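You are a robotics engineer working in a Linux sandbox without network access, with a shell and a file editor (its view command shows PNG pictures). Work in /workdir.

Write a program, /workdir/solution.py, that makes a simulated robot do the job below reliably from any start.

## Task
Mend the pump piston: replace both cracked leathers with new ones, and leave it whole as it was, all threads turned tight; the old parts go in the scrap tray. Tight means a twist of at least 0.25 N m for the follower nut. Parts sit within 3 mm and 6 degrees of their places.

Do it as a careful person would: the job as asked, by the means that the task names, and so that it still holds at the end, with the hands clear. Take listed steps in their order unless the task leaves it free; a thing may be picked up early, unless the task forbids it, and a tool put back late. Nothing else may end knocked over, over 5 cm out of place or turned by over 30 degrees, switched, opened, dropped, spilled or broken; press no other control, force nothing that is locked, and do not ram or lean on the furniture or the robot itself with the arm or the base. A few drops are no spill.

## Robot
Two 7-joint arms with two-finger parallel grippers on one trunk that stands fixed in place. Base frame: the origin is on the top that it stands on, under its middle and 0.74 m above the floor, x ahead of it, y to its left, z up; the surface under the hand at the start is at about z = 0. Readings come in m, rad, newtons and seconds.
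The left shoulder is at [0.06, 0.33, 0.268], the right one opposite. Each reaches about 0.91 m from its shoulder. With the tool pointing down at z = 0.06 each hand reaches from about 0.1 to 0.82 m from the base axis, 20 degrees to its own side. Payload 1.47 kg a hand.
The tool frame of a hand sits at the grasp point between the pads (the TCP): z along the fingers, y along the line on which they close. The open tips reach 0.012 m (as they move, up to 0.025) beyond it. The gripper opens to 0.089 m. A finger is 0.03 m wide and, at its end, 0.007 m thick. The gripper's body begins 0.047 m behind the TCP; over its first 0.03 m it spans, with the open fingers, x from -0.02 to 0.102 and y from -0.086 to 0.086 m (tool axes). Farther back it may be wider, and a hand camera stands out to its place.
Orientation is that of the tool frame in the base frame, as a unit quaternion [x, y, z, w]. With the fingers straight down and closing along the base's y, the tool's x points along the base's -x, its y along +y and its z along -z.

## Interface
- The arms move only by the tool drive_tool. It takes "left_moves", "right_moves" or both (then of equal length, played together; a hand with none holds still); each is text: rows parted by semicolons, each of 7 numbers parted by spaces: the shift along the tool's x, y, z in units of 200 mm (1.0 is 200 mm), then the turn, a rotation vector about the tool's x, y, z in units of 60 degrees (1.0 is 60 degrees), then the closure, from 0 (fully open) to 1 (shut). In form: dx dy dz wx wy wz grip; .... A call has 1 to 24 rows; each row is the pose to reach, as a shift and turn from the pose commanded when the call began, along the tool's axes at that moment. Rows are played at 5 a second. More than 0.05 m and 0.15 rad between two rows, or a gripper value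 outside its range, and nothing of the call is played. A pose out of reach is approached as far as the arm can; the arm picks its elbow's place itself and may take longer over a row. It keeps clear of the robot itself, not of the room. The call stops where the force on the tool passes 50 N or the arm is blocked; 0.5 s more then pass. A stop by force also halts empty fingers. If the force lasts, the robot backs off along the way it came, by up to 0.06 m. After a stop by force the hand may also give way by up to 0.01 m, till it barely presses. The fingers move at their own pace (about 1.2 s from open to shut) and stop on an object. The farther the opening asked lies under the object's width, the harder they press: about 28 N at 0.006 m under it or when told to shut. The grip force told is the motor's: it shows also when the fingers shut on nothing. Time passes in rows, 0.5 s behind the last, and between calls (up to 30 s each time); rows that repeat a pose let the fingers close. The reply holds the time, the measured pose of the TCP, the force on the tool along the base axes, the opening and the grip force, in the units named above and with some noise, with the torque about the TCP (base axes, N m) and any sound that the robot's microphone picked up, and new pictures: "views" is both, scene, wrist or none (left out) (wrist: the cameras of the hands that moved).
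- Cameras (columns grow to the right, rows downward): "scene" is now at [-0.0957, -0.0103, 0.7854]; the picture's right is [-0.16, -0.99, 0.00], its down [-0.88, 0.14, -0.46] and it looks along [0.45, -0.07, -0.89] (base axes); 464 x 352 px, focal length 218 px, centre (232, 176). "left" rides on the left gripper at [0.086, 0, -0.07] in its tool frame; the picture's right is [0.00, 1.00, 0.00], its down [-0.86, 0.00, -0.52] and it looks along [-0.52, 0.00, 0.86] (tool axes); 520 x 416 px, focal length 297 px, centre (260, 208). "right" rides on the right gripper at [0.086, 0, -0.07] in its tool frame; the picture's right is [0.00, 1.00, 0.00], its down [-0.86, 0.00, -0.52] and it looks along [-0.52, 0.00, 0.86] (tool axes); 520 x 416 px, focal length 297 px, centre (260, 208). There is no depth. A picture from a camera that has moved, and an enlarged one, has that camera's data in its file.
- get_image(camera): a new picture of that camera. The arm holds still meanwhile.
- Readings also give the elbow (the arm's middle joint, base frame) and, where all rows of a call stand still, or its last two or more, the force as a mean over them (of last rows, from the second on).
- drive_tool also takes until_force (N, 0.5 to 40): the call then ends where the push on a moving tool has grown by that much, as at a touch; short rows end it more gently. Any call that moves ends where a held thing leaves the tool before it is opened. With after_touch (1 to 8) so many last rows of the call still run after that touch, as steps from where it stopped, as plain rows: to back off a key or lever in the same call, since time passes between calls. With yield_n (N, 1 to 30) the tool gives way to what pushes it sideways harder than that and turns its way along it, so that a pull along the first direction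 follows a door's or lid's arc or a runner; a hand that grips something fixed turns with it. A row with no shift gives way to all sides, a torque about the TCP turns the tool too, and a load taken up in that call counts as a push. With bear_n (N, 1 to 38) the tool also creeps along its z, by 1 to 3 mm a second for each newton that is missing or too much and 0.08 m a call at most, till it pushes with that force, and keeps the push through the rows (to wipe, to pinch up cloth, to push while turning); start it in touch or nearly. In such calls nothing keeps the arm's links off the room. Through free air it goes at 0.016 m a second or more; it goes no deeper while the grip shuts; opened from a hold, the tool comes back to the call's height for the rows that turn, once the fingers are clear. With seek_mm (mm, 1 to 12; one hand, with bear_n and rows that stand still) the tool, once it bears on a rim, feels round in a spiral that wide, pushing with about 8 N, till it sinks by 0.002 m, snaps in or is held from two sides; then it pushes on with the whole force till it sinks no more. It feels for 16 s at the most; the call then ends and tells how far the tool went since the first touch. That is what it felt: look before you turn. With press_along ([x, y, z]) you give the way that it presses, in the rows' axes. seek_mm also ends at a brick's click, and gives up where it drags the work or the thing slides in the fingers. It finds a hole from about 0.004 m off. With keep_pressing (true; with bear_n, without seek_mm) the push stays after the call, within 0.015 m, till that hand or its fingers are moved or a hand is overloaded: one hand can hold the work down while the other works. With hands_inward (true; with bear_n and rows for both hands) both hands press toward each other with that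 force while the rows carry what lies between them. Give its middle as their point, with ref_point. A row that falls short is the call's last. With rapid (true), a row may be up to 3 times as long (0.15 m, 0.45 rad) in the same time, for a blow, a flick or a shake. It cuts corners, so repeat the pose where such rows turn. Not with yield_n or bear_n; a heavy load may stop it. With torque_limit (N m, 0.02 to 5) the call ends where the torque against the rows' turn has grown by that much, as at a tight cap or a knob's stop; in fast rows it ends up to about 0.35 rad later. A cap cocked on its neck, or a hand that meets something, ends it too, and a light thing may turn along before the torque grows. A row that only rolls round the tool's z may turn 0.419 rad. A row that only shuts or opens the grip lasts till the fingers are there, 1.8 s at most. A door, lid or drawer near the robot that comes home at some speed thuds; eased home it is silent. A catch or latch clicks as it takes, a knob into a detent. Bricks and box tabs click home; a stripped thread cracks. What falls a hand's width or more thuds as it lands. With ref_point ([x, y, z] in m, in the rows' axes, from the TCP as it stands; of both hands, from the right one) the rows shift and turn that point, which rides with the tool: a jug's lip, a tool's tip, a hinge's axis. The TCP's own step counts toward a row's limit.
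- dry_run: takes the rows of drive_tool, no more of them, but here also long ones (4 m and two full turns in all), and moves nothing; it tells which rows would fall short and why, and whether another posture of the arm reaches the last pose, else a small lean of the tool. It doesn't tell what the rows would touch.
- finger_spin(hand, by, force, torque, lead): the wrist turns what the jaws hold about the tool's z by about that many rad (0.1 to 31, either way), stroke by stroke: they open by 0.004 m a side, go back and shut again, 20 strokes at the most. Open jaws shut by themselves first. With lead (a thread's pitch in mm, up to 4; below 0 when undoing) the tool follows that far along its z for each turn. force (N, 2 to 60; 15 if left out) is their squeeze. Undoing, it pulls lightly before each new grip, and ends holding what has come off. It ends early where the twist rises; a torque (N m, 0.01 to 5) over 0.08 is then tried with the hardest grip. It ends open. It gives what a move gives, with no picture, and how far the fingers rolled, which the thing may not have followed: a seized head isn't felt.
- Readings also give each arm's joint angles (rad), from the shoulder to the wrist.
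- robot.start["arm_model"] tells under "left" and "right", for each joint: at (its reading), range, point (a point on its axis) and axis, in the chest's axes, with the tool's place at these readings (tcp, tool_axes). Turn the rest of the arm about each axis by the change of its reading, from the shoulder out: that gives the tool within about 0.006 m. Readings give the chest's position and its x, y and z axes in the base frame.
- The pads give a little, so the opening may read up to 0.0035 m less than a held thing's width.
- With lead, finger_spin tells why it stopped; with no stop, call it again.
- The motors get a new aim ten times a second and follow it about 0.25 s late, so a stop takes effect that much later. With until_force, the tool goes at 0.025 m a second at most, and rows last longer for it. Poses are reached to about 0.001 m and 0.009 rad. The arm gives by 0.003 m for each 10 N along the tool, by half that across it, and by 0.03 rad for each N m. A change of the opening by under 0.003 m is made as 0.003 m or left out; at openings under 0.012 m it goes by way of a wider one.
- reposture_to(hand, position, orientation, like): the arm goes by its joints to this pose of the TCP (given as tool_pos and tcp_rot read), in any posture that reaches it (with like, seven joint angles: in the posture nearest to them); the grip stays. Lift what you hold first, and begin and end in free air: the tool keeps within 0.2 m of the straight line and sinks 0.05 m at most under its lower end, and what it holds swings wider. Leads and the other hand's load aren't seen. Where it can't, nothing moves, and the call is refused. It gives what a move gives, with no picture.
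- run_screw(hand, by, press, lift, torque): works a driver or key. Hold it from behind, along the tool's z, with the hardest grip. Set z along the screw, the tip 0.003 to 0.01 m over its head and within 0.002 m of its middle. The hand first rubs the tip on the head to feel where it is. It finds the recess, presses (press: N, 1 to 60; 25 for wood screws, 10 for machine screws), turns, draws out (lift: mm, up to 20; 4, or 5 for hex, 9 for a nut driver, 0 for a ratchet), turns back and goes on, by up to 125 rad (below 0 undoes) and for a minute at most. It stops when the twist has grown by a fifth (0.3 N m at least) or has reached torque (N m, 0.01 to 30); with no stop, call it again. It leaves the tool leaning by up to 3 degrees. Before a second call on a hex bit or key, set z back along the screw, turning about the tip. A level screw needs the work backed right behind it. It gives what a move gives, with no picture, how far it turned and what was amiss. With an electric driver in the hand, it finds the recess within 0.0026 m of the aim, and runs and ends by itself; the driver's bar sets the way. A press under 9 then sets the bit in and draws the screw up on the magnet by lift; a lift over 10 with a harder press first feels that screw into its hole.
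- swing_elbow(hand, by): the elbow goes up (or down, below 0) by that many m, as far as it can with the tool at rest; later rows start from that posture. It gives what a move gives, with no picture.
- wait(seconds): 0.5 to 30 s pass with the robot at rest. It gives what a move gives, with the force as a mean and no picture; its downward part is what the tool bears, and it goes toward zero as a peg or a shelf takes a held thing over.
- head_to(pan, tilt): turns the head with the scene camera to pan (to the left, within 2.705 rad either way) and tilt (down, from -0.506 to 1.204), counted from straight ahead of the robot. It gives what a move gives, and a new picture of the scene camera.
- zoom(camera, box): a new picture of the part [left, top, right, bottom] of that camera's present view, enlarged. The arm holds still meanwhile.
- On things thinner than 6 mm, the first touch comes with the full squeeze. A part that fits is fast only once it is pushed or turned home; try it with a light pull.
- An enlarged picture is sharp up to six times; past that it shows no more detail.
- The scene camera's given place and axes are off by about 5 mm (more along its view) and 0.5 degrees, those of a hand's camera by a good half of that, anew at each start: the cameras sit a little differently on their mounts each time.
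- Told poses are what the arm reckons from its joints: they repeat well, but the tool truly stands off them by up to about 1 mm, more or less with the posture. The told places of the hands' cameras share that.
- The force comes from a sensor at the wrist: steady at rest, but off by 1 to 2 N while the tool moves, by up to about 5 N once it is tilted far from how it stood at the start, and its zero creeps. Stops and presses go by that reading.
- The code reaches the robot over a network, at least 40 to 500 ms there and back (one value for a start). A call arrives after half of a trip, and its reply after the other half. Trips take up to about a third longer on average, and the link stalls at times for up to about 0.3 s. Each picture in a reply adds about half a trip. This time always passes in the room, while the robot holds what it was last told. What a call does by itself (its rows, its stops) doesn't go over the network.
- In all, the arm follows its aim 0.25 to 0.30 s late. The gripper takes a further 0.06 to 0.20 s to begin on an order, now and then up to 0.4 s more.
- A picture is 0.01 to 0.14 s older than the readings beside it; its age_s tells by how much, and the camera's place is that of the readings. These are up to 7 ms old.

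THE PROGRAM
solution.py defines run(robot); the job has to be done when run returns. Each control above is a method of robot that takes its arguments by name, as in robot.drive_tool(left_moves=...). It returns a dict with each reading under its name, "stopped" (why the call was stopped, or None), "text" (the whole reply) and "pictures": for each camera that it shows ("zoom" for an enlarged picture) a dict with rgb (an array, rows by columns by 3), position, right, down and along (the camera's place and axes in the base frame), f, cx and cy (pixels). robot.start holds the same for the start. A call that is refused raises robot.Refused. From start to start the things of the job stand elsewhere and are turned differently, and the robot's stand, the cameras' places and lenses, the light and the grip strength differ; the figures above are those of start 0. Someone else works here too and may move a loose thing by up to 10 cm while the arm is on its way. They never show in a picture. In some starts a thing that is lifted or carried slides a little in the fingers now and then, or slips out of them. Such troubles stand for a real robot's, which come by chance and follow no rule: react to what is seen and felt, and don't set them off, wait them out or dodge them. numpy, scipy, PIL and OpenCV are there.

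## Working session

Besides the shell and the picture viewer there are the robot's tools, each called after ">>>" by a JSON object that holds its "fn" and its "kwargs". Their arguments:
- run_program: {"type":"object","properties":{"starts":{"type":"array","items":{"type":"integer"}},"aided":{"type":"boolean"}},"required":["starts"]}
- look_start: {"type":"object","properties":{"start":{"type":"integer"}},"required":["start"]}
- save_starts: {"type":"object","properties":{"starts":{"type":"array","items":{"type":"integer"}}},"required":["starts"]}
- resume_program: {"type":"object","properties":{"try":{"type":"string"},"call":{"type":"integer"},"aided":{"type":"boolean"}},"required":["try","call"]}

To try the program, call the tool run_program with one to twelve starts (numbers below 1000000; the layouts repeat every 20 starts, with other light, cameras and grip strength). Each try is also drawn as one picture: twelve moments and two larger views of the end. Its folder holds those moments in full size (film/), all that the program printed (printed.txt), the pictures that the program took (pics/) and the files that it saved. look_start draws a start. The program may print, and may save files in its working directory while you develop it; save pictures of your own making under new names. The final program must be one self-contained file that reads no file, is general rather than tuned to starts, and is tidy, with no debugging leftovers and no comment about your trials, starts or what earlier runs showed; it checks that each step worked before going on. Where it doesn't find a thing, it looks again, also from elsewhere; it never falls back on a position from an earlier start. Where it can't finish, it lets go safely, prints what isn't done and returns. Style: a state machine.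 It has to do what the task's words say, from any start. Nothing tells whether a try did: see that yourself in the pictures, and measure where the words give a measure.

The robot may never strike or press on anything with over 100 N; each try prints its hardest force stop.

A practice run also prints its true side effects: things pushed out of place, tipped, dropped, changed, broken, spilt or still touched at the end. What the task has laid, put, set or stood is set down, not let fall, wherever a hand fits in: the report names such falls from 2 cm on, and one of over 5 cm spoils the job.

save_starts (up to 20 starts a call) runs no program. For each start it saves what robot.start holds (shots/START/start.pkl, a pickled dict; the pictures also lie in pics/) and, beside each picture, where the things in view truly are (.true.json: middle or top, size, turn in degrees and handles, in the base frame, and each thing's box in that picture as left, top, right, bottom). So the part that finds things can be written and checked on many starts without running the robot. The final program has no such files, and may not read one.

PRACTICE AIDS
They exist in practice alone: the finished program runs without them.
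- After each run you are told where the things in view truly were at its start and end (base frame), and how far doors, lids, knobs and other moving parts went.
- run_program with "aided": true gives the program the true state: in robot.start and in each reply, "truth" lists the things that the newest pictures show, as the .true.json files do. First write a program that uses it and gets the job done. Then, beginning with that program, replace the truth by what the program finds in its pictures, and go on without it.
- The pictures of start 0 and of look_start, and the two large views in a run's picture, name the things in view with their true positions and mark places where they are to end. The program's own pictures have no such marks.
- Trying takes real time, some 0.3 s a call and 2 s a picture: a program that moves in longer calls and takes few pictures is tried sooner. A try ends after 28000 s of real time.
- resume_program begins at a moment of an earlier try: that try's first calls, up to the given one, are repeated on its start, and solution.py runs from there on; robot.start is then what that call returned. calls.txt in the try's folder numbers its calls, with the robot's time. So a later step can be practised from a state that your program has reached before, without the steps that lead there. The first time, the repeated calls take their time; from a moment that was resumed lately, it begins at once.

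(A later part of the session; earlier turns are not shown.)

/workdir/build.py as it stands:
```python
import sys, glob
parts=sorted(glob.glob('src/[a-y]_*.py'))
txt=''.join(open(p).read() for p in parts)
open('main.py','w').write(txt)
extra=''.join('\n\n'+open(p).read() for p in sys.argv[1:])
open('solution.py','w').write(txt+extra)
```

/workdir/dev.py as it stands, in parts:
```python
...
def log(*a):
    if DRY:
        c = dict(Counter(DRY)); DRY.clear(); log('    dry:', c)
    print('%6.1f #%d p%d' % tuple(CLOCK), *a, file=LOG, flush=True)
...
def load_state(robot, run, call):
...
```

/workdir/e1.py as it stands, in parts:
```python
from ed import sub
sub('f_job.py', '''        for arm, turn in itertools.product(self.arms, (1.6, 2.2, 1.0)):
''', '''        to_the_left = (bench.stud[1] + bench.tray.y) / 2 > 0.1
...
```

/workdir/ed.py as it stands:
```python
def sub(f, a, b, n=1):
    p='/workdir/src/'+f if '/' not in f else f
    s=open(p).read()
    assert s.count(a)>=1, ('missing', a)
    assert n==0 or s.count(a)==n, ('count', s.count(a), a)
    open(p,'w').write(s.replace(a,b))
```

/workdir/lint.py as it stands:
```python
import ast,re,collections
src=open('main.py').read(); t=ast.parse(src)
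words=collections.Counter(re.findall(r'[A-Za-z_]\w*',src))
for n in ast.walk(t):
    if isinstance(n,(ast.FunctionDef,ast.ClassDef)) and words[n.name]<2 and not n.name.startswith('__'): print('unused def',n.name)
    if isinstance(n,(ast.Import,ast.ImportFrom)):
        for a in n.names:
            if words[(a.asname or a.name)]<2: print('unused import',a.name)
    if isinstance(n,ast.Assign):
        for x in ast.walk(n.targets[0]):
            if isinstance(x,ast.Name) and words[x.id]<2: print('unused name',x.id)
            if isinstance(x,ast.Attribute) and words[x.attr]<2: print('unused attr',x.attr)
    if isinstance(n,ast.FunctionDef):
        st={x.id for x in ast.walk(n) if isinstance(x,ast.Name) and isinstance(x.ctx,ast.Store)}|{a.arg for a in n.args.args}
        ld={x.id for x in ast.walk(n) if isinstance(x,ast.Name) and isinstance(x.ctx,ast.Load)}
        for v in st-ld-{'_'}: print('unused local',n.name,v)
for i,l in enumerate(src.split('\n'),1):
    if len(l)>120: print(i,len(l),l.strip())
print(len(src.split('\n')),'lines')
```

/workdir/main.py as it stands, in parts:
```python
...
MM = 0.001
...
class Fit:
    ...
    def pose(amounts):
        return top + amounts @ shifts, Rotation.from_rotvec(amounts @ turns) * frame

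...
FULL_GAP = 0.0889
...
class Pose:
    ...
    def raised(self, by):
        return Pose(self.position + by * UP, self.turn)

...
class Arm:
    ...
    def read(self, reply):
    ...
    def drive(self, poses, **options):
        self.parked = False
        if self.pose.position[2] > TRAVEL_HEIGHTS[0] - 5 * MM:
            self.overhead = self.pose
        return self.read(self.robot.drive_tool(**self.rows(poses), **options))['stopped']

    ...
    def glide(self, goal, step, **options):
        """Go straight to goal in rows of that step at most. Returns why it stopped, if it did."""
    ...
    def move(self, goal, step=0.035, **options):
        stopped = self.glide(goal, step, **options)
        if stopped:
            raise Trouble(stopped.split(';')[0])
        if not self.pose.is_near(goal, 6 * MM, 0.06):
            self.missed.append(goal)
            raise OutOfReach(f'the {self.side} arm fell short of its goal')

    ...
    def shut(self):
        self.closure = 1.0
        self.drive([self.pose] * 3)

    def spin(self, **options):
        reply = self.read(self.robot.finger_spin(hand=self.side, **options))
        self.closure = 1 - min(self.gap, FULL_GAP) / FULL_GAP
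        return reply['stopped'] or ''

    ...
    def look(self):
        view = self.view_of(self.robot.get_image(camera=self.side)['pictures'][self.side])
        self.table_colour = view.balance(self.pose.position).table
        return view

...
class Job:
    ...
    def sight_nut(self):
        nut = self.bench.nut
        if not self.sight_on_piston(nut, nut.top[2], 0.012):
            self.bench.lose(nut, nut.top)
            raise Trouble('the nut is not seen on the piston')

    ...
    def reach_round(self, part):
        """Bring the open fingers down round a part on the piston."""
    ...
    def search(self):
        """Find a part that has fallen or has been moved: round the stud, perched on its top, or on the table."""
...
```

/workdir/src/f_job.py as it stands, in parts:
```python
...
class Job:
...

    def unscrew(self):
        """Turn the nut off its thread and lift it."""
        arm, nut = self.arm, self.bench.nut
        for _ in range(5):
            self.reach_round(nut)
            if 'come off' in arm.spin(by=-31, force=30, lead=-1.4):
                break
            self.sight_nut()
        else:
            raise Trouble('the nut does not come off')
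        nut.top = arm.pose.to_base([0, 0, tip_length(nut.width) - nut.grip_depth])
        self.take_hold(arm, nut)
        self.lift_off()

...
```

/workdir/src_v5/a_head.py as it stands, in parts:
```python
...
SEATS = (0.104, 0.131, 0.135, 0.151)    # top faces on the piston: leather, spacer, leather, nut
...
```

```bash
cd /workdir && sed -n 14,48p runs/058_start158/log.txt | cut -c1-200; echo; sed -n 12,26p runs/043_start113/log.txt | cut -c1-200
```

```text
  47.3 #27 p7    calibrate [ 0.896   1.1029  0.7031 -0.3208  0.2266 -0.1028] stud [ 0.2799 -0.21    0.147 ]
  47.3 #27 p7 STATE unscrew  [ 0.2 -0.8  0.3  2.8  0.3  1.2 -1.3]
 124.4 #34 p7     finger_spin fingers rolled: -15.359 | strokes: 6
 124.4 #35 p8       fit s0.82 d [ 0.07 -0.02  3.57] col [-0.98  0.26  0.55]
 124.4 #35 p8    sight_on_piston True [ 0.2799 -0.21    0.1546]
 204.3 #40 p8     finger_spin fingers rolled: -15.359 | strokes: 6
 204.3 #41 p9       fit s0.83 d [-0.22  0.09  2.32] col [-0.9   0.23  0.55]
 204.3 #41 p9    sight_on_piston True [ 0.2799 -0.21    0.1569]
 221.0 #45 p9     finger_spin fingers rolled: -2.793 | strokes: 2 | stopped: it has come off its thread and is still held
 223.5 #47 p9     drive_tool stopped in row 2 (right hand): the held thing left the tool
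 223.5 #47 p9   TROUBLE stopped in row 2 (right hand): the held thing left the tool ['unscrew', 'lift_off', 'move']
 223.5 #47 p9 STATE recover follower nut [ 1.8 -1.4 -0.8  2.6 -0.8  1.8 -2.9]
 227.1 #49 p9 STATE search  [ 1.8 -1.4 -0.8  2.6 -0.8  1.8 -2.9]
 234.3 #54 p10       fit s0.84 d [0.14 0.25 0.91] col [-0.54  0.14  0.52]
 234.3 #54 p10    sight_on_piston True [ 0.2799 -0.21    0.1579]
 234.3 #54 p10 STATE unscrew  [ 1.1 -0.9 -0.5  2.7 -0.4  1.3 -0.6]
 319.7 #60 p10     finger_spin fingers rolled: -7.592 | strokes: 8
 319.7 #61 p11       fit s0.85 d [-0.07  0.19 -0.78] col [-0.58  0.14  0.52]
 319.7 #61 p11    sight_on_piston True [ 0.2799 -0.21    0.1571]
 393.5 #66 p11     finger_spin fingers rolled: -5.55 | strokes: 7
 393.5 #67 p12       fit s0.81 d [ 0.65  0.05 -0.05] col [-0.44  0.13  0.52]
 393.5 #67 p12    sight_on_piston True [ 0.2799 -0.21    0.1571]
 411.2 #74 p12     finger_spin fingers rolled: -2.793 | strokes: 2 | stopped: it has come off its thread and is still held
 414.2 #77 p13       fit s0.81 d [-0.13 -0.18  0.53] col [-1.14  0.27  0.56]
 414.2 #77 p13    measure_held [ 0.2127  0.0538 10.4746] tilt -0.2 base [ 0.2799 -0.2104  0.2096] gap 0.0414 F [-0.1 -0.4 -1.8]
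 414.2 #77 p13 STATE lay_aside follower nut [ 1.8 -1.4 -0.8  2.6 -0.8  1.8 -2.9]
 414.2 #78 p13    plan right yaw -90 lean 0.0 via [[0.28, -0.21, 0.22], [0.2, -0.072, 0.22], [0.2, -0.072, 0.096]]
 423.9 #83 p15       fit s0.87 d [0.04 0.4  0.02] col [-0.37  0.11  0.46]
 423.9 #83 p15    measure_held [ 0.6081  0.0974 10.4545] tilt -0.2 base [ 0.2007 -0.0703  0.061 ] gap 0.0407 F [ 0.2 -0.4 -1.4]
 428.7 #85 p15     drive_tool stopped in row 7 (right hand): TOUCH
 432.2 #88 p16       fit s0.80 d [ 0.04 -0.08  0.  ] col [-0.57  0.15  0.53]
 432.2 #88 p16    find_level follower nut True [ 0.2006 -0.0711  0.016 ]
 432.2 #88 p16 STATE pull_off  [ 1.4 -0.4 -0.4  2.8 -0.2  0.7 -0.3]
 452.2 #102 p17       fit s0.63 d [ 0.06 -0.13  0.44] col [-1.32  0.02 -0.01]
 452.2 #102 p17    measure_held [-0.4136  0.066   8.1571] tilt -0.3 base [ 0.2794 -0.2104  0.2122] gap 0.0507 F [ 0.2 -0.1 -0.7]

  40.0 #24 p6       fit s0.94 d [ 4.16 -2.02  0.29] col [-0.03  0.11  0.54]
  44.3 #27 p7       fit s0.90 d [ 0.56 -0.31  0.59] col [-0.51  0.11  0.44]
  44.3 #27 p7    calibrate [ 0.6925 -0.2377  4.7609 -4.0579  4.1123  2.3999] stud [ 0.2304 -0.0604  0.147 ]
  44.3 #27 p7 STATE unscrew  [ 0.1 -0.7  0.8  2.6  0.5  1.1 -1. ]
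 114.7 #34 p7     finger_spin fingers rolled: -11.537 | strokes: 6
 114.7 #35 p8       fit s0.76 d [ 0.09 -0.46  3.16] col [-1.47  0.61  0.54]
 114.7 #35 p8    sight_on_piston True [ 0.2304 -0.0604  0.1542]
 188.7 #38 p8     finger_spin fingers rolled: -15.708 | strokes: 6 | stopped: it has come off its thread and is still held
 190.5 #40 p8     drive_tool stopped in row 1 (right hand): the held thing left the tool
 190.5 #40 p8   TROUBLE stopped in row 1 (right hand): the held thing left the tool ['unscrew', 'lift_off', 'move']
 190.5 #40 p8 STATE recover follower nut [ 2.2 -1.  -1.   2.6 -0.8  1.3 -3. ]
 196.5 #43 p8 STATE search  [ 2.3 -1.1 -0.9  2.5 -0.8  1.5 -3. ]
 203.4 #46 p8    reposture right [ 0.9 -0.5  0.   2.   0.   1.6 -0.6]
 206.9 #50 p9       fit s0.83 d [0.32 0.32 0.53] col [-0.54  0.11  0.44]
 206.9 #50 p9    sight_on_piston True [ 0.2304 -0.0604  0.1575]
```

```bash
cd /workdir && cat > x1.py <<'E'
def run(robot):
    job = load_state(robot, '058_start156', 26)
    arm, nut = job.arm, job.bench.nut
    arm.read(robot.start); arm.closure = 1 - arm.gap / FULL_GAP
    nut.top[2] = 0.155
    job.sight_nut()
    job.reach_round(nut)
    arm.shut()
    log('gripped', arm.pose.position, arm.gap, arm.force, arm.torque)
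    for k in range(6):
        s = arm.glide(arm.pose.raised(2 * MM), 2 * MM, until_force=10)
        log('pull', s, arm.pose.position, arm.gap, arm.force, arm.torque)
        if s: break
    for k in range(8):
        goal = Pose(arm.pose.position, arm.pose.turn * Rotation.from_euler('z', -0.12))
        s = arm.drive([goal])
        log('turn', s, arm.pose.position, round(arm.pose.yaw, 2), arm.gap, arm.force, arm.torque)
    s = arm.glide(arm.pose.raised(20 * MM), 2 * MM, until_force=10)
    log('pull', s, arm.pose.position, arm.gap, arm.force, arm.torque)
    arm.look()
E
python3 build.py dev.py x1.py
```

```text
(no output)
```

>>> {"fn": "resume_program", "kwargs": {"try": "058_start156", "call": 44}}

```text
start 156: the program ran to its end; ended at 232 s after 25 calls; force stops 0; side effects: piston nut is still touched; picture: runs/059_start156/film.png
truly, at the start (base frame, m): spacer ring middle [0.23, -0.06, 0.117], turned -90.0 degrees; new leather middle [0.104, 0.02, 0.008], turned -72.0 degrees; new leather middle [0.348, 0.127, 0.008], turned 141.0 degrees; follower nut middle [0.23, -0.06, 0.143], turned -90.0 degrees; cracked leather middle [0.23, -0.06, 0.096], turned -90.0 degrees; cracked leather middle [0.23, -0.06, 0.127], turned -90.0 degrees; scrap tray top [0.24, -0.31, 0.004], turned -93.0 degrees; leaflet middle [0.519, -0.011, 0.133], turned -87.0 degrees; scrap tray middle [0.24, -0.31, 0.014], turned -93.0 degrees
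truly, at the end (base frame, m): spacer ring middle [0.23, -0.06, 0.118], turned -90.0 degrees; new leather middle [0.104, 0.02, 0.008], turned -72.0 degrees; new leather middle [0.348, 0.127, 0.008], turned 141.0 degrees; follower nut middle [0.229, -0.06, 0.181], turned -94.0 degrees; cracked leather middle [0.23, -0.06, 0.096], turned -90.0 degrees; cracked leather middle [0.23, -0.06, 0.127], turned -90.0 degrees; scrap tray top [0.24, -0.31, 0.004], turned -93.0 degrees; leaflet middle [0.519, -0.011, 0.133], turned -87.0 degrees; scrap tray middle [0.24, -0.31, 0.014], turned -93.0 degrees
```

```bash
cd /workdir && cut -c1-200 runs/059_start156/log.txt
```

```text
  40.3 #27 p1       fit s0.87 d [ 0.15 -0.12  2.09] col [-0.23  0.15  0.49]
  40.3 #27 p1    sight_on_piston True [ 0.23   -0.0601  0.1571]
 214.8 #35 p1 gripped [ 0.2299 -0.0602  0.1682] 0.042 [ 0.4 -0.2  0.2] [0.   0.05 0.  ]
 215.9 #36 p1 pull None [ 0.2298 -0.0602  0.1692] 0.042 [ 0.6  0.4 -1.2] [-0.06  0.1  -0.01]
 217.0 #37 p1 pull None [ 0.23   -0.0603  0.1714] 0.042 [ 0.2  0.  -1.4] [-0.01  0.03  0.  ]
 218.1 #38 p1 pull None [ 0.2298 -0.0601  0.1737] 0.042 [ 0.3  0.  -1.4] [-0.02  0.05  0.  ]
 219.2 #39 p1 pull None [ 0.2298 -0.0602  0.1757] 0.042 [ 0.5  0.  -1.4] [-0.01  0.08  0.  ]
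 220.3 #40 p1 pull None [ 0.2298 -0.0603  0.1773] 0.042 [ 0.2 -0.2 -1.5] [ 0.01  0.04 -0.01]
 221.4 #41 p1 pull None [ 0.2299 -0.0594  0.1793] 0.042 [ 0.4 -0.1 -1.5] [ 0.    0.06 -0.01]
 222.3 #42 p1 turn None [ 0.2298 -0.0597  0.1798] -1.48 0.042 [ 0.2  0.1 -1.5] [-0.02  0.04 -0.01]
 223.5 #43 p1 turn None [ 0.2298 -0.0596  0.1797] -1.37 0.042 [ 0.2  0.2 -1.1] [-0.04  0.04  0.  ]
 224.4 #44 p1 turn None [ 0.2297 -0.0596  0.1798] -1.24 0.042 [ 0.3 -0.2 -1.4] [0.02 0.06 0.  ]
 225.4 #45 p1 turn None [ 0.2295 -0.0598  0.1796] -1.12 0.042 [ 0.1 -0.2 -1.3] [0.03 0.03 0.  ]
 226.4 #46 p1 turn None [ 0.2291 -0.0599  0.1794] -1.0 0.042 [ 0.1  0.  -1.3] [-0.02  0.03  0.  ]
 227.3 #47 p1 turn None [ 0.2295 -0.06    0.1796] -0.88 0.042 [ 0.6 -0.1 -1.4] [ 0.    0.09 -0.01]
 228.2 #48 p1 turn None [ 0.2295 -0.0597  0.18  ] -0.76 0.042 [ 0.5  0.  -1.5] [-0.02  0.08  0.  ]
 229.1 #49 p1 turn None [ 0.2296 -0.0597  0.1797] -0.64 0.042 [ 0.3  0.1 -1.2] [-0.03  0.05  0.  ]
 231.8 #50 p1 pull None [ 0.2291 -0.06    0.2004] 0.042 [ 0.2 -0.1 -1.5] [0.   0.04 0.  ]
```

```bash
cd /workdir && grep -n -A8 "def next_seat" src/e_bench.py; grep -n "SEATS\b.*=\|STUD_TOP.*=" src/a_head.py; cat src/a_head.py | sed -n 1,62p; grep -n -B14 -A16 "#191 p29   TROUBLE" runs/058_start169/log.txt | cut -c1-200
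```

```text
120:    def next_seat(self, part):
121-        """The height of a part's top face when it has been slid on: the nut stays on top of the thread."""
122-        return SEATS[len(self.stack)] + (6 * MM if part is self.nut else 0.0)
123-
124-    def round_stud(self, shape, top):
125-        """The shape as it looks at that place: on the piston the stud hides some of it."""
126-        on_piston = np.linalg.norm(top[:2] - self.stud[:2]) < 5 * MM
127-        return replace(shape, post=STUD_TOP - top[2]) if on_piston else shape
128-
51:STUD_RADIUS, STUD_TOP = 0.0099, 0.147
52:SEATS = (0.104, 0.131, 0.135, 0.151)    # top faces on the piston: leather, spacer, leather, nut
"""Mend the pump piston.

The follower nut comes off, the two cracked leathers go to the scrap tray, the stack is
built up again (leather, spacer, leather, nut) and the nut is turned tight.
Lengths are in m and angles in rad, in the base frame unless said otherwise.
"""
import itertools
from collections import Counter
from dataclasses import dataclass, field, replace
from functools import partial

import cv2
import numpy as np
from scipy.ndimage import map_coordinates
from scipy.optimize import least_squares
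from scipy.spatial.transform import Rotation

UP = np.array([0.0, 0.0, 1.0])
MM = 0.001


# ------------------------------------------------------------------ the things of the job

@dataclass(frozen=True)
class Shape:
    """A ring, told by its rims as (radius, depth under the top face), from the top down."""
    outer: tuple
    inner: tuple
    bands: tuple = ()           # further outer rims, which show only from the side
    post: float = 0.0           # how far the stud stands out of its hole

    @property
    def radius(self):
        return max(radius for radius, _ in self.outer)

    @property
    def height(self):
        return self.outer[-1][1]


def shape_in_mm(*lists_of_rims):
    return Shape(*(tuple((r * MM, d * MM) for r, d in rims) for rims in lists_of_rims))


LEATHER = shape_in_mm([(22.7, 0), (25.4, 16)], [(10.3, 0), (10.3, 4)])
UPTURNED = shape_in_mm([(25.4, 0), (22.7, 16)], [(22.9, 0), (20.5, 12), (10.3, 12), (10.3, 16)])   # a leather, cup up
SPACER = shape_in_mm([(19.9, 0), (21.5, 1.6), (21.0, 27)], [(10.4, 0), (10.4, 27)], [(21.2, 9), (21.2, 18)])
NUT = shape_in_mm([(20.1, 0), (20.8, 16)], [(10.25, 0), (10.25, 16)])
NUT_ON_STUD = shape_in_mm([(20.1, 0)], [(10.25, 0), (8.4, 4), (6.0, 4)])

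STUD_RADIUS, STUD_TOP = 0.0099, 0.147
SEATS = (0.104, 0.131, 0.135, 0.151)    # top faces on the piston: leather, spacer, leather, nut
TRAY_FLOOR = 0.004
TIGHTEN_TO = 0.40                       # N m, safely over the 0.25 that is asked for


class Trouble(Exception):
    """A step did not work as it should."""


class OutOfReach(Trouble):
    """An arm cannot get somewhere from the posture that it is in."""
64- 323.4 #174 p25       fit s0.69 d [-0.    0.16  0.16] col [-1.24 -0.01 -0.02]
65- 323.4 #174 p25    measure_held [0.2334 0.1216 8.8605] tilt 0.2 base [ 0.2381 -0.3443  0.0705] gap 0.0508 F [0.  0.3 0.1]
66- 328.1 #176 p25     drive_tool stopped in row 6 (right hand): TOUCH
67- 331.3 #179 p26    is_in_tray True 0.16
68- 331.3 #179 p26 STATE fetch lower new leather [ 0.8 -1.3 -0.8  3.1 -0.9  1.5 -0.7]
69- 331.3 #180 p26    plan right yaw -90 lean 0.0 via [[0.238, -0.342, 0.22], [0.211, 0.193, 0.22], [0.211, 0.193, 0.095]]
70- 338.8 #184 p27       fit s0.92 d [ 7.65 -3.9   0.  ] col [-0.24  0.37  0.32]
71- 338.8 #184 p27    find_level lower new leather True [0.2187 0.1891 0.016 ]
72- 338.8 #185 p27    plan right yaw -90 lean 0.0 via [[0.211, 0.193, 0.22], [0.219, 0.189, 0.22], [0.219, 0.189, 0.095]]
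73- 341.0 #188 p28       fit s0.90 d [0.09 0.02 0.  ] col [-0.23  0.36  0.32]
74- 341.0 #188 p28    find_level lower new leather True [0.2188 0.1891 0.016 ]
75- 343.0 #190 p29       fit s0.92 d [0.13 0.43 0.  ] col [-0.43  0.4   0.37]
76- 343.0 #190 p29    find_level lower new leather True [0.2189 0.1895 0.016 ]
77- 346.9 #191 p29     drive_tool stopped in row 15 (right hand): TOUCH
78: 346.9 #191 p29   TROUBLE stopped in row 15 (right hand): the force on the tool changed by as much as was asked ['fetch', 'move']
79- 346.9 #191 p29 STATE recover lower new leather [ 1.5  0.5 -0.2  1.9  0.2  0.7 -0.4]
80- 356.7 #194 p29 STATE fetch lower new leather [ 1.5  0.3 -0.2  1.7  0.1  1.1 -0.3]
81- 356.7 #195 p29    plan right yaw -90 lean 0.0 via [[0.219, 0.189, 0.22], [0.219, 0.19, 0.22], [0.219, 0.19, 0.095]]
82- 358.1 #197 p30       fit s0.06 d [-7.36  0.73  0.  ] col [ 0.11 -0.01 -0.01]
83- 358.1 #197 p30    find_level lower new leather True [0.1585 0.2008 0.016 ]
84- 358.1 #198 p30    plan right yaw -90 lean 0.0 via [[0.219, 0.189, 0.22], [0.159, 0.201, 0.22], [0.159, 0.201, 0.095]]
85- 360.6 #201 p31       fit s0.91 d [ 0.37 -0.27  0.  ] col [-0.33  0.37  0.33]
86- 360.6 #201 p31    find_level lower new leather True [0.1589 0.2005 0.016 ]
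87- 362.6 #203 p32       fit s0.87 d [0.03 0.46 0.  ] col [-0.54  0.4   0.39]
88- 362.6 #203 p32    find_level lower new leather True [0.1589 0.2009 0.016 ]
89- 366.2 #205 p33       fit s0.87 d [0.13 0.13 0.  ] col [-0.78  0.38  0.35]
90- 366.2 #205 p33    find_level lower new leather True [0.1591 0.2011 0.016 ]
91- 369.6 #208 p34       fit s0.85 d [0.12 0.02 0.01] col [-0.74  0.36  0.34]
92- 369.6 #208 p34    measure_held [0.2621 0.1221 9.8892] tilt 0.2 base [0.1588 0.2005 0.0562] gap 0.0508 F [0.  0.  0.1]
93- 369.6 #208 p34 STATE thread_on lower new leather [ 1.6  0.5 -0.2  1.9  0.1  0.8 -0.3]
94- 375.3 #213 p35       fit s0.82 d [-0.01  0.03  0.08] col [-0.56  0.35  0.32]
```

```bash
cd /workdir && rm -rf src_v6 && cp -r src src_v6 && python3 - <<'E'
from ed import sub
sub('a_head.py', """TRAY_FLOOR = 0.004
""", """THREAD_END = 0.157                      # top face of the nut when it rests on the start of its thread
TRAY_FLOOR = 0.004
""")
sub('e_bench.py', "return SEATS[len(self.stack)] + (6 * MM if part is self.nut else 0.0)", "return THREAD_END if part is self.nut else SEATS[len(self.stack)]")
sub('f_job.py', '''    def unscrew(self):
        """Turn the nut off its thread and lift it."""''', '''    def nut_is_loose(self):
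        """Try a nut that is seen at the end of its thread with a light pull."""
        arm, start = self.arm, self.arm.pose
        if self.bench.nut.top[2] < THREAD_END - MM:
            return False
        arm.shut()
        if arm.glide(start.raised(6 * MM), 2 * MM, until_force=6):
            arm.move(start)
            return False
        return True

    def unscrew(self):
        """Turn the nut off its thread and lift it."""''')
sub('f_job.py', "if 'come off' in arm.spin(by=-31, force=30, lead=-1.4):", "if self.nut_is_loose() or 'come off' in arm.spin(by=-31, force=30, lead=-1.4):")
E
grep -n "next_seat" src/*.py; sed -n 60,135p src/e_bench.py
```

```text
src/e_bench.py:120:    def next_seat(self, part):
src/f_job.py:566:        seat = bench.next_seat(part)
src/f_job.py:638:            if self.sight_on_piston(part, bench.next_seat(part), 6 * MM):
        fingers = turn.apply(UP)
        sideways = fingers - (fingers @ axis) * axis
        depth = self.grip_depth - 0.015 * np.linalg.norm(sideways) - 3 * MM * (axis[2] < 0.99)
        return Pose(top - depth * axis + 0.010 * sideways - tip_length(self.width) * fingers, turn)

    def grips(self):
        """The ways to take it: the jaws close across its axis, and the hand can set it level afterwards."""
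        for lean, yaw in itertools.product(LEANS + (0.5, -0.5, -0.65) * self.fallen, YAWS):
            turn = pointing_down(yaw, lean)
            x, y, z = turn.inv().apply(self.face_for(turn)[1])
            slant = np.arctan2(x, -z)
            if abs(y) < 0.2 and -0.5 < slant < 1.2:
                yield abs(slant) + 2 * abs(y), yaw, lean, self.gripping(yaw, lean)


class Bench:
    """The things on the table, as far as the pictures have shown them."""

    def __init__(self):
        self.leaflet = self.tray = self.plate = self.stud = None
        both = ('lower', 'upper')
        self.old = [Part(f'{which} cracked leather', LEATHER, dark, 14 * MM, scrap=True) for which in both]
        self.new = [Part(f'{which} new leather', LEATHER, orange, 13.5 * MM, missing=True) for which in both]
        self.spacer = Part('spacer', SPACER, grey, 21 * MM)
        self.nut = Part('follower nut', NUT, brass, 13 * MM)
        self.parts = [*self.old, *self.new, self.spacer, self.nut]
        self.stack = [self.old[0], self.spacer, self.old[1], self.nut]
        self.mended = [self.new[0], self.spacer, self.new[1], self.nut]
        self.held = None
        self.scrapped = []

    @property
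    def stripped(self):
        return not any(part.scrap for part in self.stack)

    @property
    def stack_top(self):
        return self.stack[-1].top[2] if self.stack else SEATS[0]

    def lost(self):
        return next((part for part in self.parts if part.missing), None)

    def lose(self, part, near):
        part.top, part.axis, part.missing, part.fallen = np.append(near[:2], part.shape.height), UP, True, True
        self.held = None
        for parts in (self.stack, self.scrapped):
            if part in parts:
                parts.remove(part)

    def loose(self):
        return [part for part in self.parts if part is not self.held and part not in self.stack and not part.missing]

    def place_piston(self, x, y, yaw):
        self.plate, self.stud = Placing(x, y, yaw), np.array([x, y, STUD_TOP])
        for part, seat in zip(self.stack, SEATS):
            part.stand_at(self.on_axis(seat))

    def on_axis(self, z):
        return np.array([self.stud[0], self.stud[1], z])

    def next_seat(self, part):
        """The height of a part's top face when it has been slid on: the nut stays on top of the thread."""
        return THREAD_END if part is self.nut else SEATS[len(self.stack)]

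    def round_stud(self, shape, top):
        """The shape as it looks at that place: on the piston the stud hides some of it."""
        on_piston = np.linalg.norm(top[:2] - self.stud[:2]) < 5 * MM
        return replace(shape, post=STUD_TOP - top[2]) if on_piston else shape

    def floor_at(self, point):
        in_tray = np.all(np.abs(self.tray.to_own(point)[:2]) < (0.08, 0.055))
        return TRAY_FLOOR if in_tray else 0.0

    def is_open_table(self, point):
        """Whether a part can lie there within reach: not under or behind the robot, nor behind the leaflet."""
        behind = self.leaflet and self.leaflet.to_own(point)[0] > 0.1
```

```bash
cd /workdir && cat > x1.py <<'E'
def run(robot):
    global THREAD_END
    job = load_state(robot, '058_start156', 26)
    arm, nut = job.arm, job.bench.nut
    arm.read(robot.start); arm.closure = 1 - arm.gap / FULL_GAP
    nut.top[2] = 0.155
    job.sight_nut()
    keep, THREAD_END = THREAD_END, 0.150
    job.reach_round(nut)
    log('loose?', job.nut_is_loose(), arm.pose.position, arm.gap, arm.force)
    log(arm.spin(by=-31, force=30, lead=-1.4))
    job.sight_nut()
    THREAD_END = keep
    job.unscrew()
    log('END', arm.pose.position, arm.gap, arm.force)
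E
python3 build.py dev.py x1.py
```

```text
(no output)
```

>>> {"fn": "resume_program", "kwargs": {"try": "058_start156", "call": 36}}

```text
start 156: the program ran to its end; ended at 218 s after 20 calls; force stops 0; side effects: piston nut is still touched; picture: runs/060_start156/film.png
truly, at the start (base frame, m): spacer ring middle [0.23, -0.06, 0.117], turned -90.0 degrees; new leather middle [0.104, 0.02, 0.008], turned -72.0 degrees; new leather middle [0.348, 0.127, 0.008], turned 141.0 degrees; follower nut middle [0.23, -0.06, 0.143], turned -90.0 degrees; cracked leather middle [0.23, -0.06, 0.096], turned -90.0 degrees; cracked leather middle [0.23, -0.06, 0.127], turned -90.0 degrees; scrap tray top [0.24, -0.31, 0.004], turned -93.0 degrees; leaflet middle [0.519, -0.011, 0.133], turned -87.0 degrees; scrap tray middle [0.24, -0.31, 0.014], turned -93.0 degrees
truly, at the end (base frame, m): spacer ring middle [0.23, -0.06, 0.118], turned -90.0 degrees; new leather middle [0.104, 0.02, 0.008], turned -72.0 degrees; new leather middle [0.348, 0.127, 0.008], turned 141.0 degrees; follower nut middle [0.23, -0.06, 0.201], turned -150.0 degrees; cracked leather middle [0.23, -0.06, 0.096], turned -90.0 degrees; cracked leather middle [0.23, -0.06, 0.127], turned -90.0 degrees; scrap tray top [0.24, -0.31, 0.004], turned -93.0 degrees; leaflet middle [0.519, -0.011, 0.133], turned -87.0 degrees; scrap tray middle [0.24, -0.31, 0.014], turned -93.0 degrees
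```

```bash
cd /workdir && cut -c1-200 runs/060_start156/log.txt
```

```text
  40.3 #27 p1       fit s0.85 d [ 0.36 -0.18 -0.69] col [-1.14  0.44  0.6 ]
  40.3 #27 p1    sight_on_piston True [ 0.23   -0.0601  0.1543]
 127.4 #31 p1     drive_tool stopped in row 3 (right hand): TOUCH
 128.3 #32 p1 loose? False [ 0.2301 -0.0603  0.1655] 0.042 [ 0.2 -0.5  0.1]
 200.2 #33 p1     finger_spin fingers rolled: -15.708 | strokes: 6
 200.2 #33 p1 
 200.2 #34 p2       fit s0.87 d [-0.1  -0.08  2.74] col [-0.21  0.15  0.5 ]
 200.2 #34 p2    sight_on_piston True [ 0.23   -0.0601  0.1571]
 200.2 #34 p2 STATE unscrew  [ 2.2 -0.9 -1.   2.6 -0.8  1.3 -3. ]
 218.0 #46 p3       fit s0.88 d [-0.23  0.13  0.63] col [-0.38  0.14  0.52]
 218.0 #46 p3    measure_held [ 0.1251 -0.2402 10.3804] tilt -0.4 base [ 0.23   -0.0599  0.2092] gap 0.042 F [ 0.4  0.1 -1.4]
 218.0 #46 p3 END [ 0.2304 -0.06    0.2196] 0.042 [ 0.4  0.1 -1.4]
```

```bash
cd /workdir && python3 - <<'E'
import glob,re,numpy as np
z=[];tq=[]
for f in sorted(glob.glob('runs/05[1-8]_*/log.txt')):
    t=open(f).read().split('\n')
    for i,l in enumerate(t):
        if 'the twist at the' in l:
            tq.append(l.split('stopped:')[1])
            m=re.search(r'sight_on_piston True \[.*\s(\S+)\s*\]',t[i+2])
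            if m: z.append(float(m.group(1)))
z=np.array(z)*1000
print(len(z),z.mean(),z.std(),z.min(),z.max())
from collections import Counter
print(Counter(tq).most_common(12))
E
python3 build.py dev.py && python3 lint.py
```

```text
59 151.1576271186441 0.23807375999211372 150.7 151.79999999999998
[(' the twist at the wrist rose to the torque asked for', 59)]
1707 lines
```

>>> {"fn": "run_program", "kwargs": {"starts": [171,172,173,174,175,176,179,180,181,182,183,184]}}

```text
start 171: the program ran to its end; ended at 688 s after 276 calls; force stops 0; side effects: none; picture: runs/061_start171/film.png
truly, at the start (base frame, m): new leather middle [0.317, 0.088, 0.008], turned -166.0 degrees; new leather middle [0.171, 0.143, 0.008], turned -66.0 degrees; follower nut middle [0.23, -0.06, 0.143], turned -90.0 degrees; cracked leather middle [0.23, -0.06, 0.096], turned -90.0 degrees; cracked leather middle [0.23, -0.06, 0.127], turned -90.0 degrees; scrap tray top [0.24, -0.31, 0.004], turned -93.0 degrees; leaflet middle [0.534, -0.078, 0.133], turned -81.0 degrees; scrap tray middle [0.24, -0.31, 0.014], turned -93.0 degrees
truly, at the end (base frame, m): spacer ring middle [0.23, -0.059, 0.117], turned -90.0 degrees; new leather middle [0.231, -0.06, 0.127], turned -168.0 degrees; new leather middle [0.23, -0.06, 0.096], turned -68.0 degrees; follower nut middle [0.23, -0.06, 0.143], turned 14.0 degrees; cracked leather middle [0.238, -0.342, 0.012], turned -88.0 degrees; cracked leather middle [0.241, -0.272, 0.012], turned -88.0 degrees; scrap tray top [0.24, -0.31, 0.004], turned -93.0 degrees
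The piston is mended and the nut is tight.

start 172: the program ran to its end; ended at 627 s after 296 calls; force stops 0; side effects: none; picture: runs/061_start172/film.png
truly, at the start (base frame, m): spacer ring middle [0.23, -0.06, 0.117], turned -90.0 degrees; new leather middle [0.341, -0.115, 0.008], turned -136.0 degrees; new leather middle [0.186, 0.091, 0.008], turned -129.0 degrees; follower nut middle [0.23, -0.06, 0.143], turned -90.0 degrees; cracked leather middle [0.23, -0.06, 0.096], turned -90.0 degrees; cracked leather middle [0.23, -0.06, 0.127], turned -90.0 degrees; scrap tray top [0.24, -0.31, 0.004], turned -93.0 degrees; leaflet middle [0.531, -0.015, 0.133], turned -92.0 degrees; scrap tray middle [0.24, -0.31, 0.014], turned -93.0 degrees
truly, at the end (base frame, m): spacer ring middle [0.23, -0.06, 0.117], turned -89.0 degrees; new leather middle [0.23, -0.061, 0.127], turned -153.0 degrees; new leather middle [0.231, -0.06, 0.096], turned -130.0 degrees; follower nut middle [0.23, -0.06, 0.143], turned 69.0 degrees; cracked leather middle [0.238, -0.342, 0.012], turned -88.0 degrees; cracked leather middle [0.242, -0.27, 0.012], turned -87.0 degrees; scrap tray top [0.24, -0.31, 0.004], turned -93.0 degrees
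unscrew: stopped in row 2 (right hand): the held thing left the tool
The piston is mended and the nut is tight.

start 173: the program ran to its end; ended at 594 s after 304 calls; force stops 0; side effects: none; picture: runs/061_start173/film.png
truly, at the start (base frame, m): new leather middle [0.194, 0.067, 0.008], turned 133.0 degrees; new leather middle [0.323, 0.074, 0.008], turned 3.0 degrees; follower nut middle [0.23, -0.06, 0.143], turned -90.0 degrees; cracked leather middle [0.23, -0.06, 0.096], turned -90.0 degrees; cracked leather middle [0.23, -0.06, 0.127], turned -90.0 degrees; scrap tray top [0.24, -0.31, 0.004], turned -93.0 degrees; leaflet middle [0.544, -0.174, 0.133], turned -78.0 degrees; scrap tray middle [0.24, -0.31, 0.014], turned -93.0 degrees
truly, at the end (base frame, m): new leather middle [0.23, -0.06, 0.127], turned 131.0 degrees; new leather middle [0.23, -0.06, 0.096], turned 1.0 degrees; follower nut middle [0.23, -0.06, 0.143], turned 10.0 degrees; cracked leather middle [0.239, -0.347, 0.012], turned -89.0 degrees; cracked leather middle [0.242, -0.27, 0.012], turned -88.0 degrees; scrap tray top [0.24, -0.31, 0.004], turned -93.0 degrees
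The piston is mended and the nut is tight.

start 174: the program ran to its end; ended at 621 s after 267 calls; force stops 0; side effects: none; picture: runs/061_start174/film.png
truly, at the start (base frame, m): spacer ring middle [0.28, -0.11, 0.117], turned -90.0 degrees; new leather middle [0.11, -0.002, 0.008], turned -5.0 degrees; new leather middle [0.266, 0.233, 0.008], turned 69.0 degrees; follower nut middle [0.28, -0.11, 0.143], turned -90.0 degrees; cracked leather middle [0.28, -0.11, 0.096], turned -90.0 degrees; cracked leather middle [0.28, -0.11, 0.127], turned -90.0 degrees; scrap tray top [0.29, -0.36, 0.004], turned -93.0 degrees; leaflet middle [0.554, -0.045, 0.133], turned -95.0 degrees; scrap tray middle [0.29, -0.36, 0.014], turned -93.0 degrees
truly, at the end (base frame, m): spacer ring middle [0.28, -0.109, 0.117], turned -89.0 degrees; new leather middle [0.28, -0.11, 0.127], turned 24.0 degrees; new leather middle [0.28, -0.11, 0.096], turned 67.0 degrees; follower nut middle [0.28, -0.11, 0.143], turned -128.0 degrees; cracked leather middle [0.288, -0.394, 0.012], turned -88.0 degrees; cracked leather middle [0.292, -0.322, 0.012], turned -89.0 degrees; scrap tray top [0.29, -0.36, 0.004], turned -93.0 degrees
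The piston is mended and the nut is tight.

start 175: the program ran to its end; ended at 601 s after 284 calls; force stops 0; side effects: none; picture: runs/061_start175/film.png
truly, at the start (base frame, m): new leather middle [0.207, 0.112, 0.008], turned -54.0 degrees; new leather middle [0.107, 0.134, 0.008], turned -77.0 degrees; follower nut middle [0.23, -0.06, 0.143], turned -90.0 degrees; cracked leather middle [0.23, -0.06, 0.096], turned -90.0 degrees; cracked leather middle [0.23, -0.06, 0.127], turned -90.0 degrees; scrap tray top [0.24, -0.31, 0.004], turned -93.0 degrees; leaflet middle [0.491, -0.163, 0.133], turned -109.0 degrees; scrap tray middle [0.24, -0.31, 0.014], turned -93.0 degrees
truly, at the end (base frame, m): spacer ring middle [0.23, -0.06, 0.117], turned -89.0 degrees; new leather middle [0.23, -0.06, 0.127], turned -56.0 degrees; new leather middle [0.229, -0.06, 0.096], turned -78.0 degrees; follower nut middle [0.23, -0.06, 0.143], turned 14.0 degrees; cracked leather middle [0.239, -0.342, 0.012], turned -88.0 degrees; cracked leather middle [0.243, -0.268, 0.012], turned -88.0 degrees; scrap tray top [0.24, -0.31, 0.004], turned -93.0 degrees
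The piston is mended and the nut is tight.

start 176: the program ran to its end; ended at 587 s after 276 calls; force stops 0; side effects: none; picture: runs/061_start176/film.png
truly, at the start (base frame, m): spacer ring middle [0.23, -0.06, 0.117], turned -90.0 degrees; new leather middle [0.104, 0.02, 0.008], turned -72.0 degrees; new leather middle [0.348, 0.127, 0.008], turned 141.0 degrees; follower nut middle [0.23, -0.06, 0.143], turned -90.0 degrees; cracked leather middle [0.23, -0.06, 0.096], turned -90.0 degrees; cracked leather middle [0.23, -0.06, 0.127], turned -90.0 degrees; scrap tray top [0.24, -0.31, 0.004], turned -93.0 degrees; leaflet middle [0.519, -0.011, 0.133], turned -87.0 degrees; scrap tray middle [0.24, -0.31, 0.014], turned -93.0 degrees
truly, at the end (base frame, m): new leather middle [0.23, -0.06, 0.127], turned -59.0 degrees; new leather middle [0.23, -0.06, 0.096], turned 78.0 degrees; follower nut middle [0.23, -0.06, 0.143], turned -168.0 degrees; cracked leather middle [0.239, -0.345, 0.012], turned -88.0 degrees; cracked leather middle [0.242, -0.269, 0.012], turned -88.0 degrees; scrap tray top [0.24, -0.31, 0.004], turned -93.0 degrees
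The piston is mended and the nut is tight.

start 179: the program ran to its end; ended at 561 s after 258 calls; force stops 0; side effects: none; picture: runs/061_start179/film.png
truly, at the start (base frame, m): new leather middle [0.377, -0.017, 0.008], turned -101.0 degrees; new leather middle [0.365, 0.218, 0.008], turned 167.0 degrees; follower nut middle [0.28, -0.11, 0.143], turned -90.0 degrees; cracked leather middle [0.28, -0.11, 0.096], turned -90.0 degrees; cracked leather middle [0.28, -0.11, 0.127], turned -90.0 degrees; scrap tray top [0.29, -0.36, 0.004], turned -93.0 degrees; leaflet middle [0.54, -0.019, 0.133], turned -87.0 degrees; scrap tray middle [0.29, -0.36, 0.014], turned -93.0 degrees
truly, at the end (base frame, m): spacer ring middle [0.28, -0.109, 0.117], turned -90.0 degrees; new leather middle [0.28, -0.11, 0.096], turned -163.0 degrees; new leather middle [0.28, -0.109, 0.127], turned 150.0 degrees; follower nut middle [0.28, -0.11, 0.143], turned -131.0 degrees; cracked leather middle [0.288, -0.394, 0.012], turned -88.0 degrees; cracked leather middle [0.293, -0.32, 0.012], turned -88.0 degrees; scrap tray top [0.29, -0.36, 0.004], turned -93.0 degrees
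The piston is mended and the nut is tight.

start 180: the program ran to its end; ended at 589 s after 265 calls; force stops 0; side effects: none; picture: runs/061_start180/film.png
truly, at the start (base frame, m): new leather middle [0.211, 0.091, 0.008], turned -125.0 degrees; new leather middle [0.143, 0.022, 0.008], turned 151.0 degrees; follower nut middle [0.276, -0.092, 0.143], turned -45.0 degrees; cracked leather middle [0.276, -0.092, 0.096], turned -45.0 degrees; cracked leather middle [0.276, -0.092, 0.127], turned -45.0 degrees; scrap tray top [0.46, -0.262, 0.004], turned -48.0 degrees; leaflet middle [0.501, 0.016, 0.133], turned -47.0 degrees; scrap tray middle [0.46, -0.262, 0.014], turned -48.0 degrees
truly, at the end (base frame, m): spacer ring middle [0.276, -0.091, 0.117], turned -45.0 degrees; new leather middle [0.276, -0.092, 0.127], turned -126.0 degrees; new leather middle [0.276, -0.092, 0.096], turned 149.0 degrees; follower nut middle [0.276, -0.092, 0.143], turned -135.0 degrees; cracked leather middle [0.485, -0.286, 0.012], turned -28.0 degrees; cracked leather middle [0.437, -0.236, 0.012], turned -28.0 degrees; scrap tray top [0.46, -0.262, 0.004], turned -48.0 degrees
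The piston is mended and the nut is tight.

start 181: the program ran to its end; ended at 643 s after 260 calls; force stops 0; side effects: none; picture: runs/061_start181/film.png
truly, at the start (base frame, m): new leather middle [0.317, 0.162, 0.008], turned 152.0 degrees; new leather middle [0.336, -0.004, 0.008], turned 84.0 degrees; follower nut middle [0.28, -0.11, 0.143], turned -90.0 degrees; cracked leather middle [0.28, -0.11, 0.096], turned -90.0 degrees; cracked leather middle [0.28, -0.11, 0.127], turned -90.0 degrees; scrap tray top [0.29, -0.36, 0.004], turned -93.0 degrees; leaflet middle [0.532, -0.033, 0.133], turned -99.0 degrees; scrap tray middle [0.29, -0.36, 0.014], turned -93.0 degrees
truly, at the end (base frame, m): spacer ring middle [0.28, -0.11, 0.117], turned -90.0 degrees; new leather middle [0.28, -0.11, 0.127], turned 150.0 degrees; new leather middle [0.28, -0.11, 0.096], turned 98.0 degrees; follower nut middle [0.28, -0.11, 0.143], turned 53.0 degrees; cracked leather middle [0.288, -0.396, 0.012], turned -88.0 degrees; cracked leather middle [0.295, -0.324, 0.012], turned -88.0 degrees; scrap tray top [0.29, -0.36, 0.004], turned -93.0 degrees
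The piston is mended and the nut is tight.

start 182: the program ran to its end; ended at 590 s after 281 calls; force stops 0; side effects: none; picture: runs/061_start182/film.png
truly, at the start (base frame, m): spacer ring middle [0.28, -0.11, 0.117], turned -90.0 degrees; new leather middle [0.21, 0.155, 0.008], turned -79.0 degrees; new leather middle [0.334, 0.134, 0.008], turned 43.0 degrees; follower nut middle [0.28, -0.11, 0.143], turned -90.0 degrees; cracked leather middle [0.28, -0.11, 0.096], turned -90.0 degrees; cracked leather middle [0.28, -0.11, 0.127], turned -90.0 degrees; scrap tray top [0.29, -0.36, 0.004], turned -93.0 degrees; leaflet middle [0.523, 0.014, 0.133], turned -87.0 degrees; scrap tray middle [0.29, -0.36, 0.014], turned -93.0 degrees
truly, at the end (base frame, m): spacer ring middle [0.28, -0.109, 0.117], turned -90.0 degrees; new leather middle [0.279, -0.11, 0.096], turned -81.0 degrees; new leather middle [0.28, -0.11, 0.127], turned 41.0 degrees; follower nut middle [0.28, -0.11, 0.143], turned -125.0 degrees; cracked leather middle [0.287, -0.394, 0.012], turned -89.0 degrees; cracked leather middle [0.292, -0.321, 0.012], turned -80.0 degrees; scrap tray top [0.29, -0.36, 0.004], turned -93.0 degrees
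thread_on: stopped in row 3 (right hand): the held thing left the tool
The piston is mended and the nut is tight.

start 183: the program ran to its end; ended at 616 s after 254 calls; force stops 0; side effects: none; picture: runs/061_start183/film.png
truly, at the start (base frame, m): spacer ring middle [0.276, -0.092, 0.117], turned -45.0 degrees; new leather middle [0.191, 0.091, 0.008], turned -48.0 degrees; new leather middle [0.277, 0.014, 0.008], turned 145.0 degrees; follower nut middle [0.276, -0.092, 0.143], turned -45.0 degrees; cracked leather middle [0.276, -0.092, 0.096], turned -45.0 degrees; cracked leather middle [0.276, -0.092, 0.127], turned -45.0 degrees; scrap tray top [0.46, -0.262, 0.004], turned -48.0 degrees; leaflet middle [0.501, 0.043, 0.133], turned -40.0 degrees; scrap tray middle [0.46, -0.262, 0.014], turned -48.0 degrees
truly, at the end (base frame, m): spacer ring middle [0.276, -0.092, 0.117], turned -44.0 degrees; new leather middle [0.276, -0.092, 0.096], turned -50.0 degrees; new leather middle [0.276, -0.092, 0.127], turned 144.0 degrees; follower nut middle [0.276, -0.092, 0.143], turned -145.0 degrees; cracked leather middle [0.482, -0.287, 0.012], turned -28.0 degrees; cracked leather middle [0.435, -0.232, 0.012], turned -28.0 degrees; scrap tray top [0.46, -0.262, 0.004], turned -48.0 degrees
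The piston is mended and the nut is tight.

start 184: the program ran to its end; ended at 570 s after 252 calls; force stops 0; side effects: none; picture: runs/061_start184/film.png
truly, at the start (base frame, m): spacer ring middle [0.28, -0.11, 0.117], turned -90.0 degrees; new leather middle [0.221, 0.025, 0.008], turned 76.0 degrees; new leather middle [0.228, 0.216, 0.008], turned -147.0 degrees; follower nut middle [0.28, -0.11, 0.143], turned -90.0 degrees; cracked leather middle [0.28, -0.11, 0.096], turned -90.0 degrees; cracked leather middle [0.28, -0.11, 0.127], turned -90.0 degrees; scrap tray top [0.29, -0.36, 0.004], turned -93.0 degrees; leaflet middle [0.548, -0.047, 0.133], turned -103.0 degrees; scrap tray middle [0.29, -0.36, 0.014], turned -93.0 degrees
truly, at the end (base frame, m): spacer ring middle [0.28, -0.11, 0.117], turned -86.0 degrees; new leather middle [0.28, -0.111, 0.127], turned 74.0 degrees; new leather middle [0.28, -0.109, 0.096], turned -148.0 degrees; follower nut middle [0.28, -0.11, 0.143], turned 62.0 degrees; cracked leather middle [0.288, -0.392, 0.012], turned -88.0 degrees; cracked leather middle [0.292, -0.316, 0.012], turned -88.0 degrees; scrap tray top [0.29, -0.36, 0.004], turned -93.0 degrees
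The piston is mended and the nut is tight.
```

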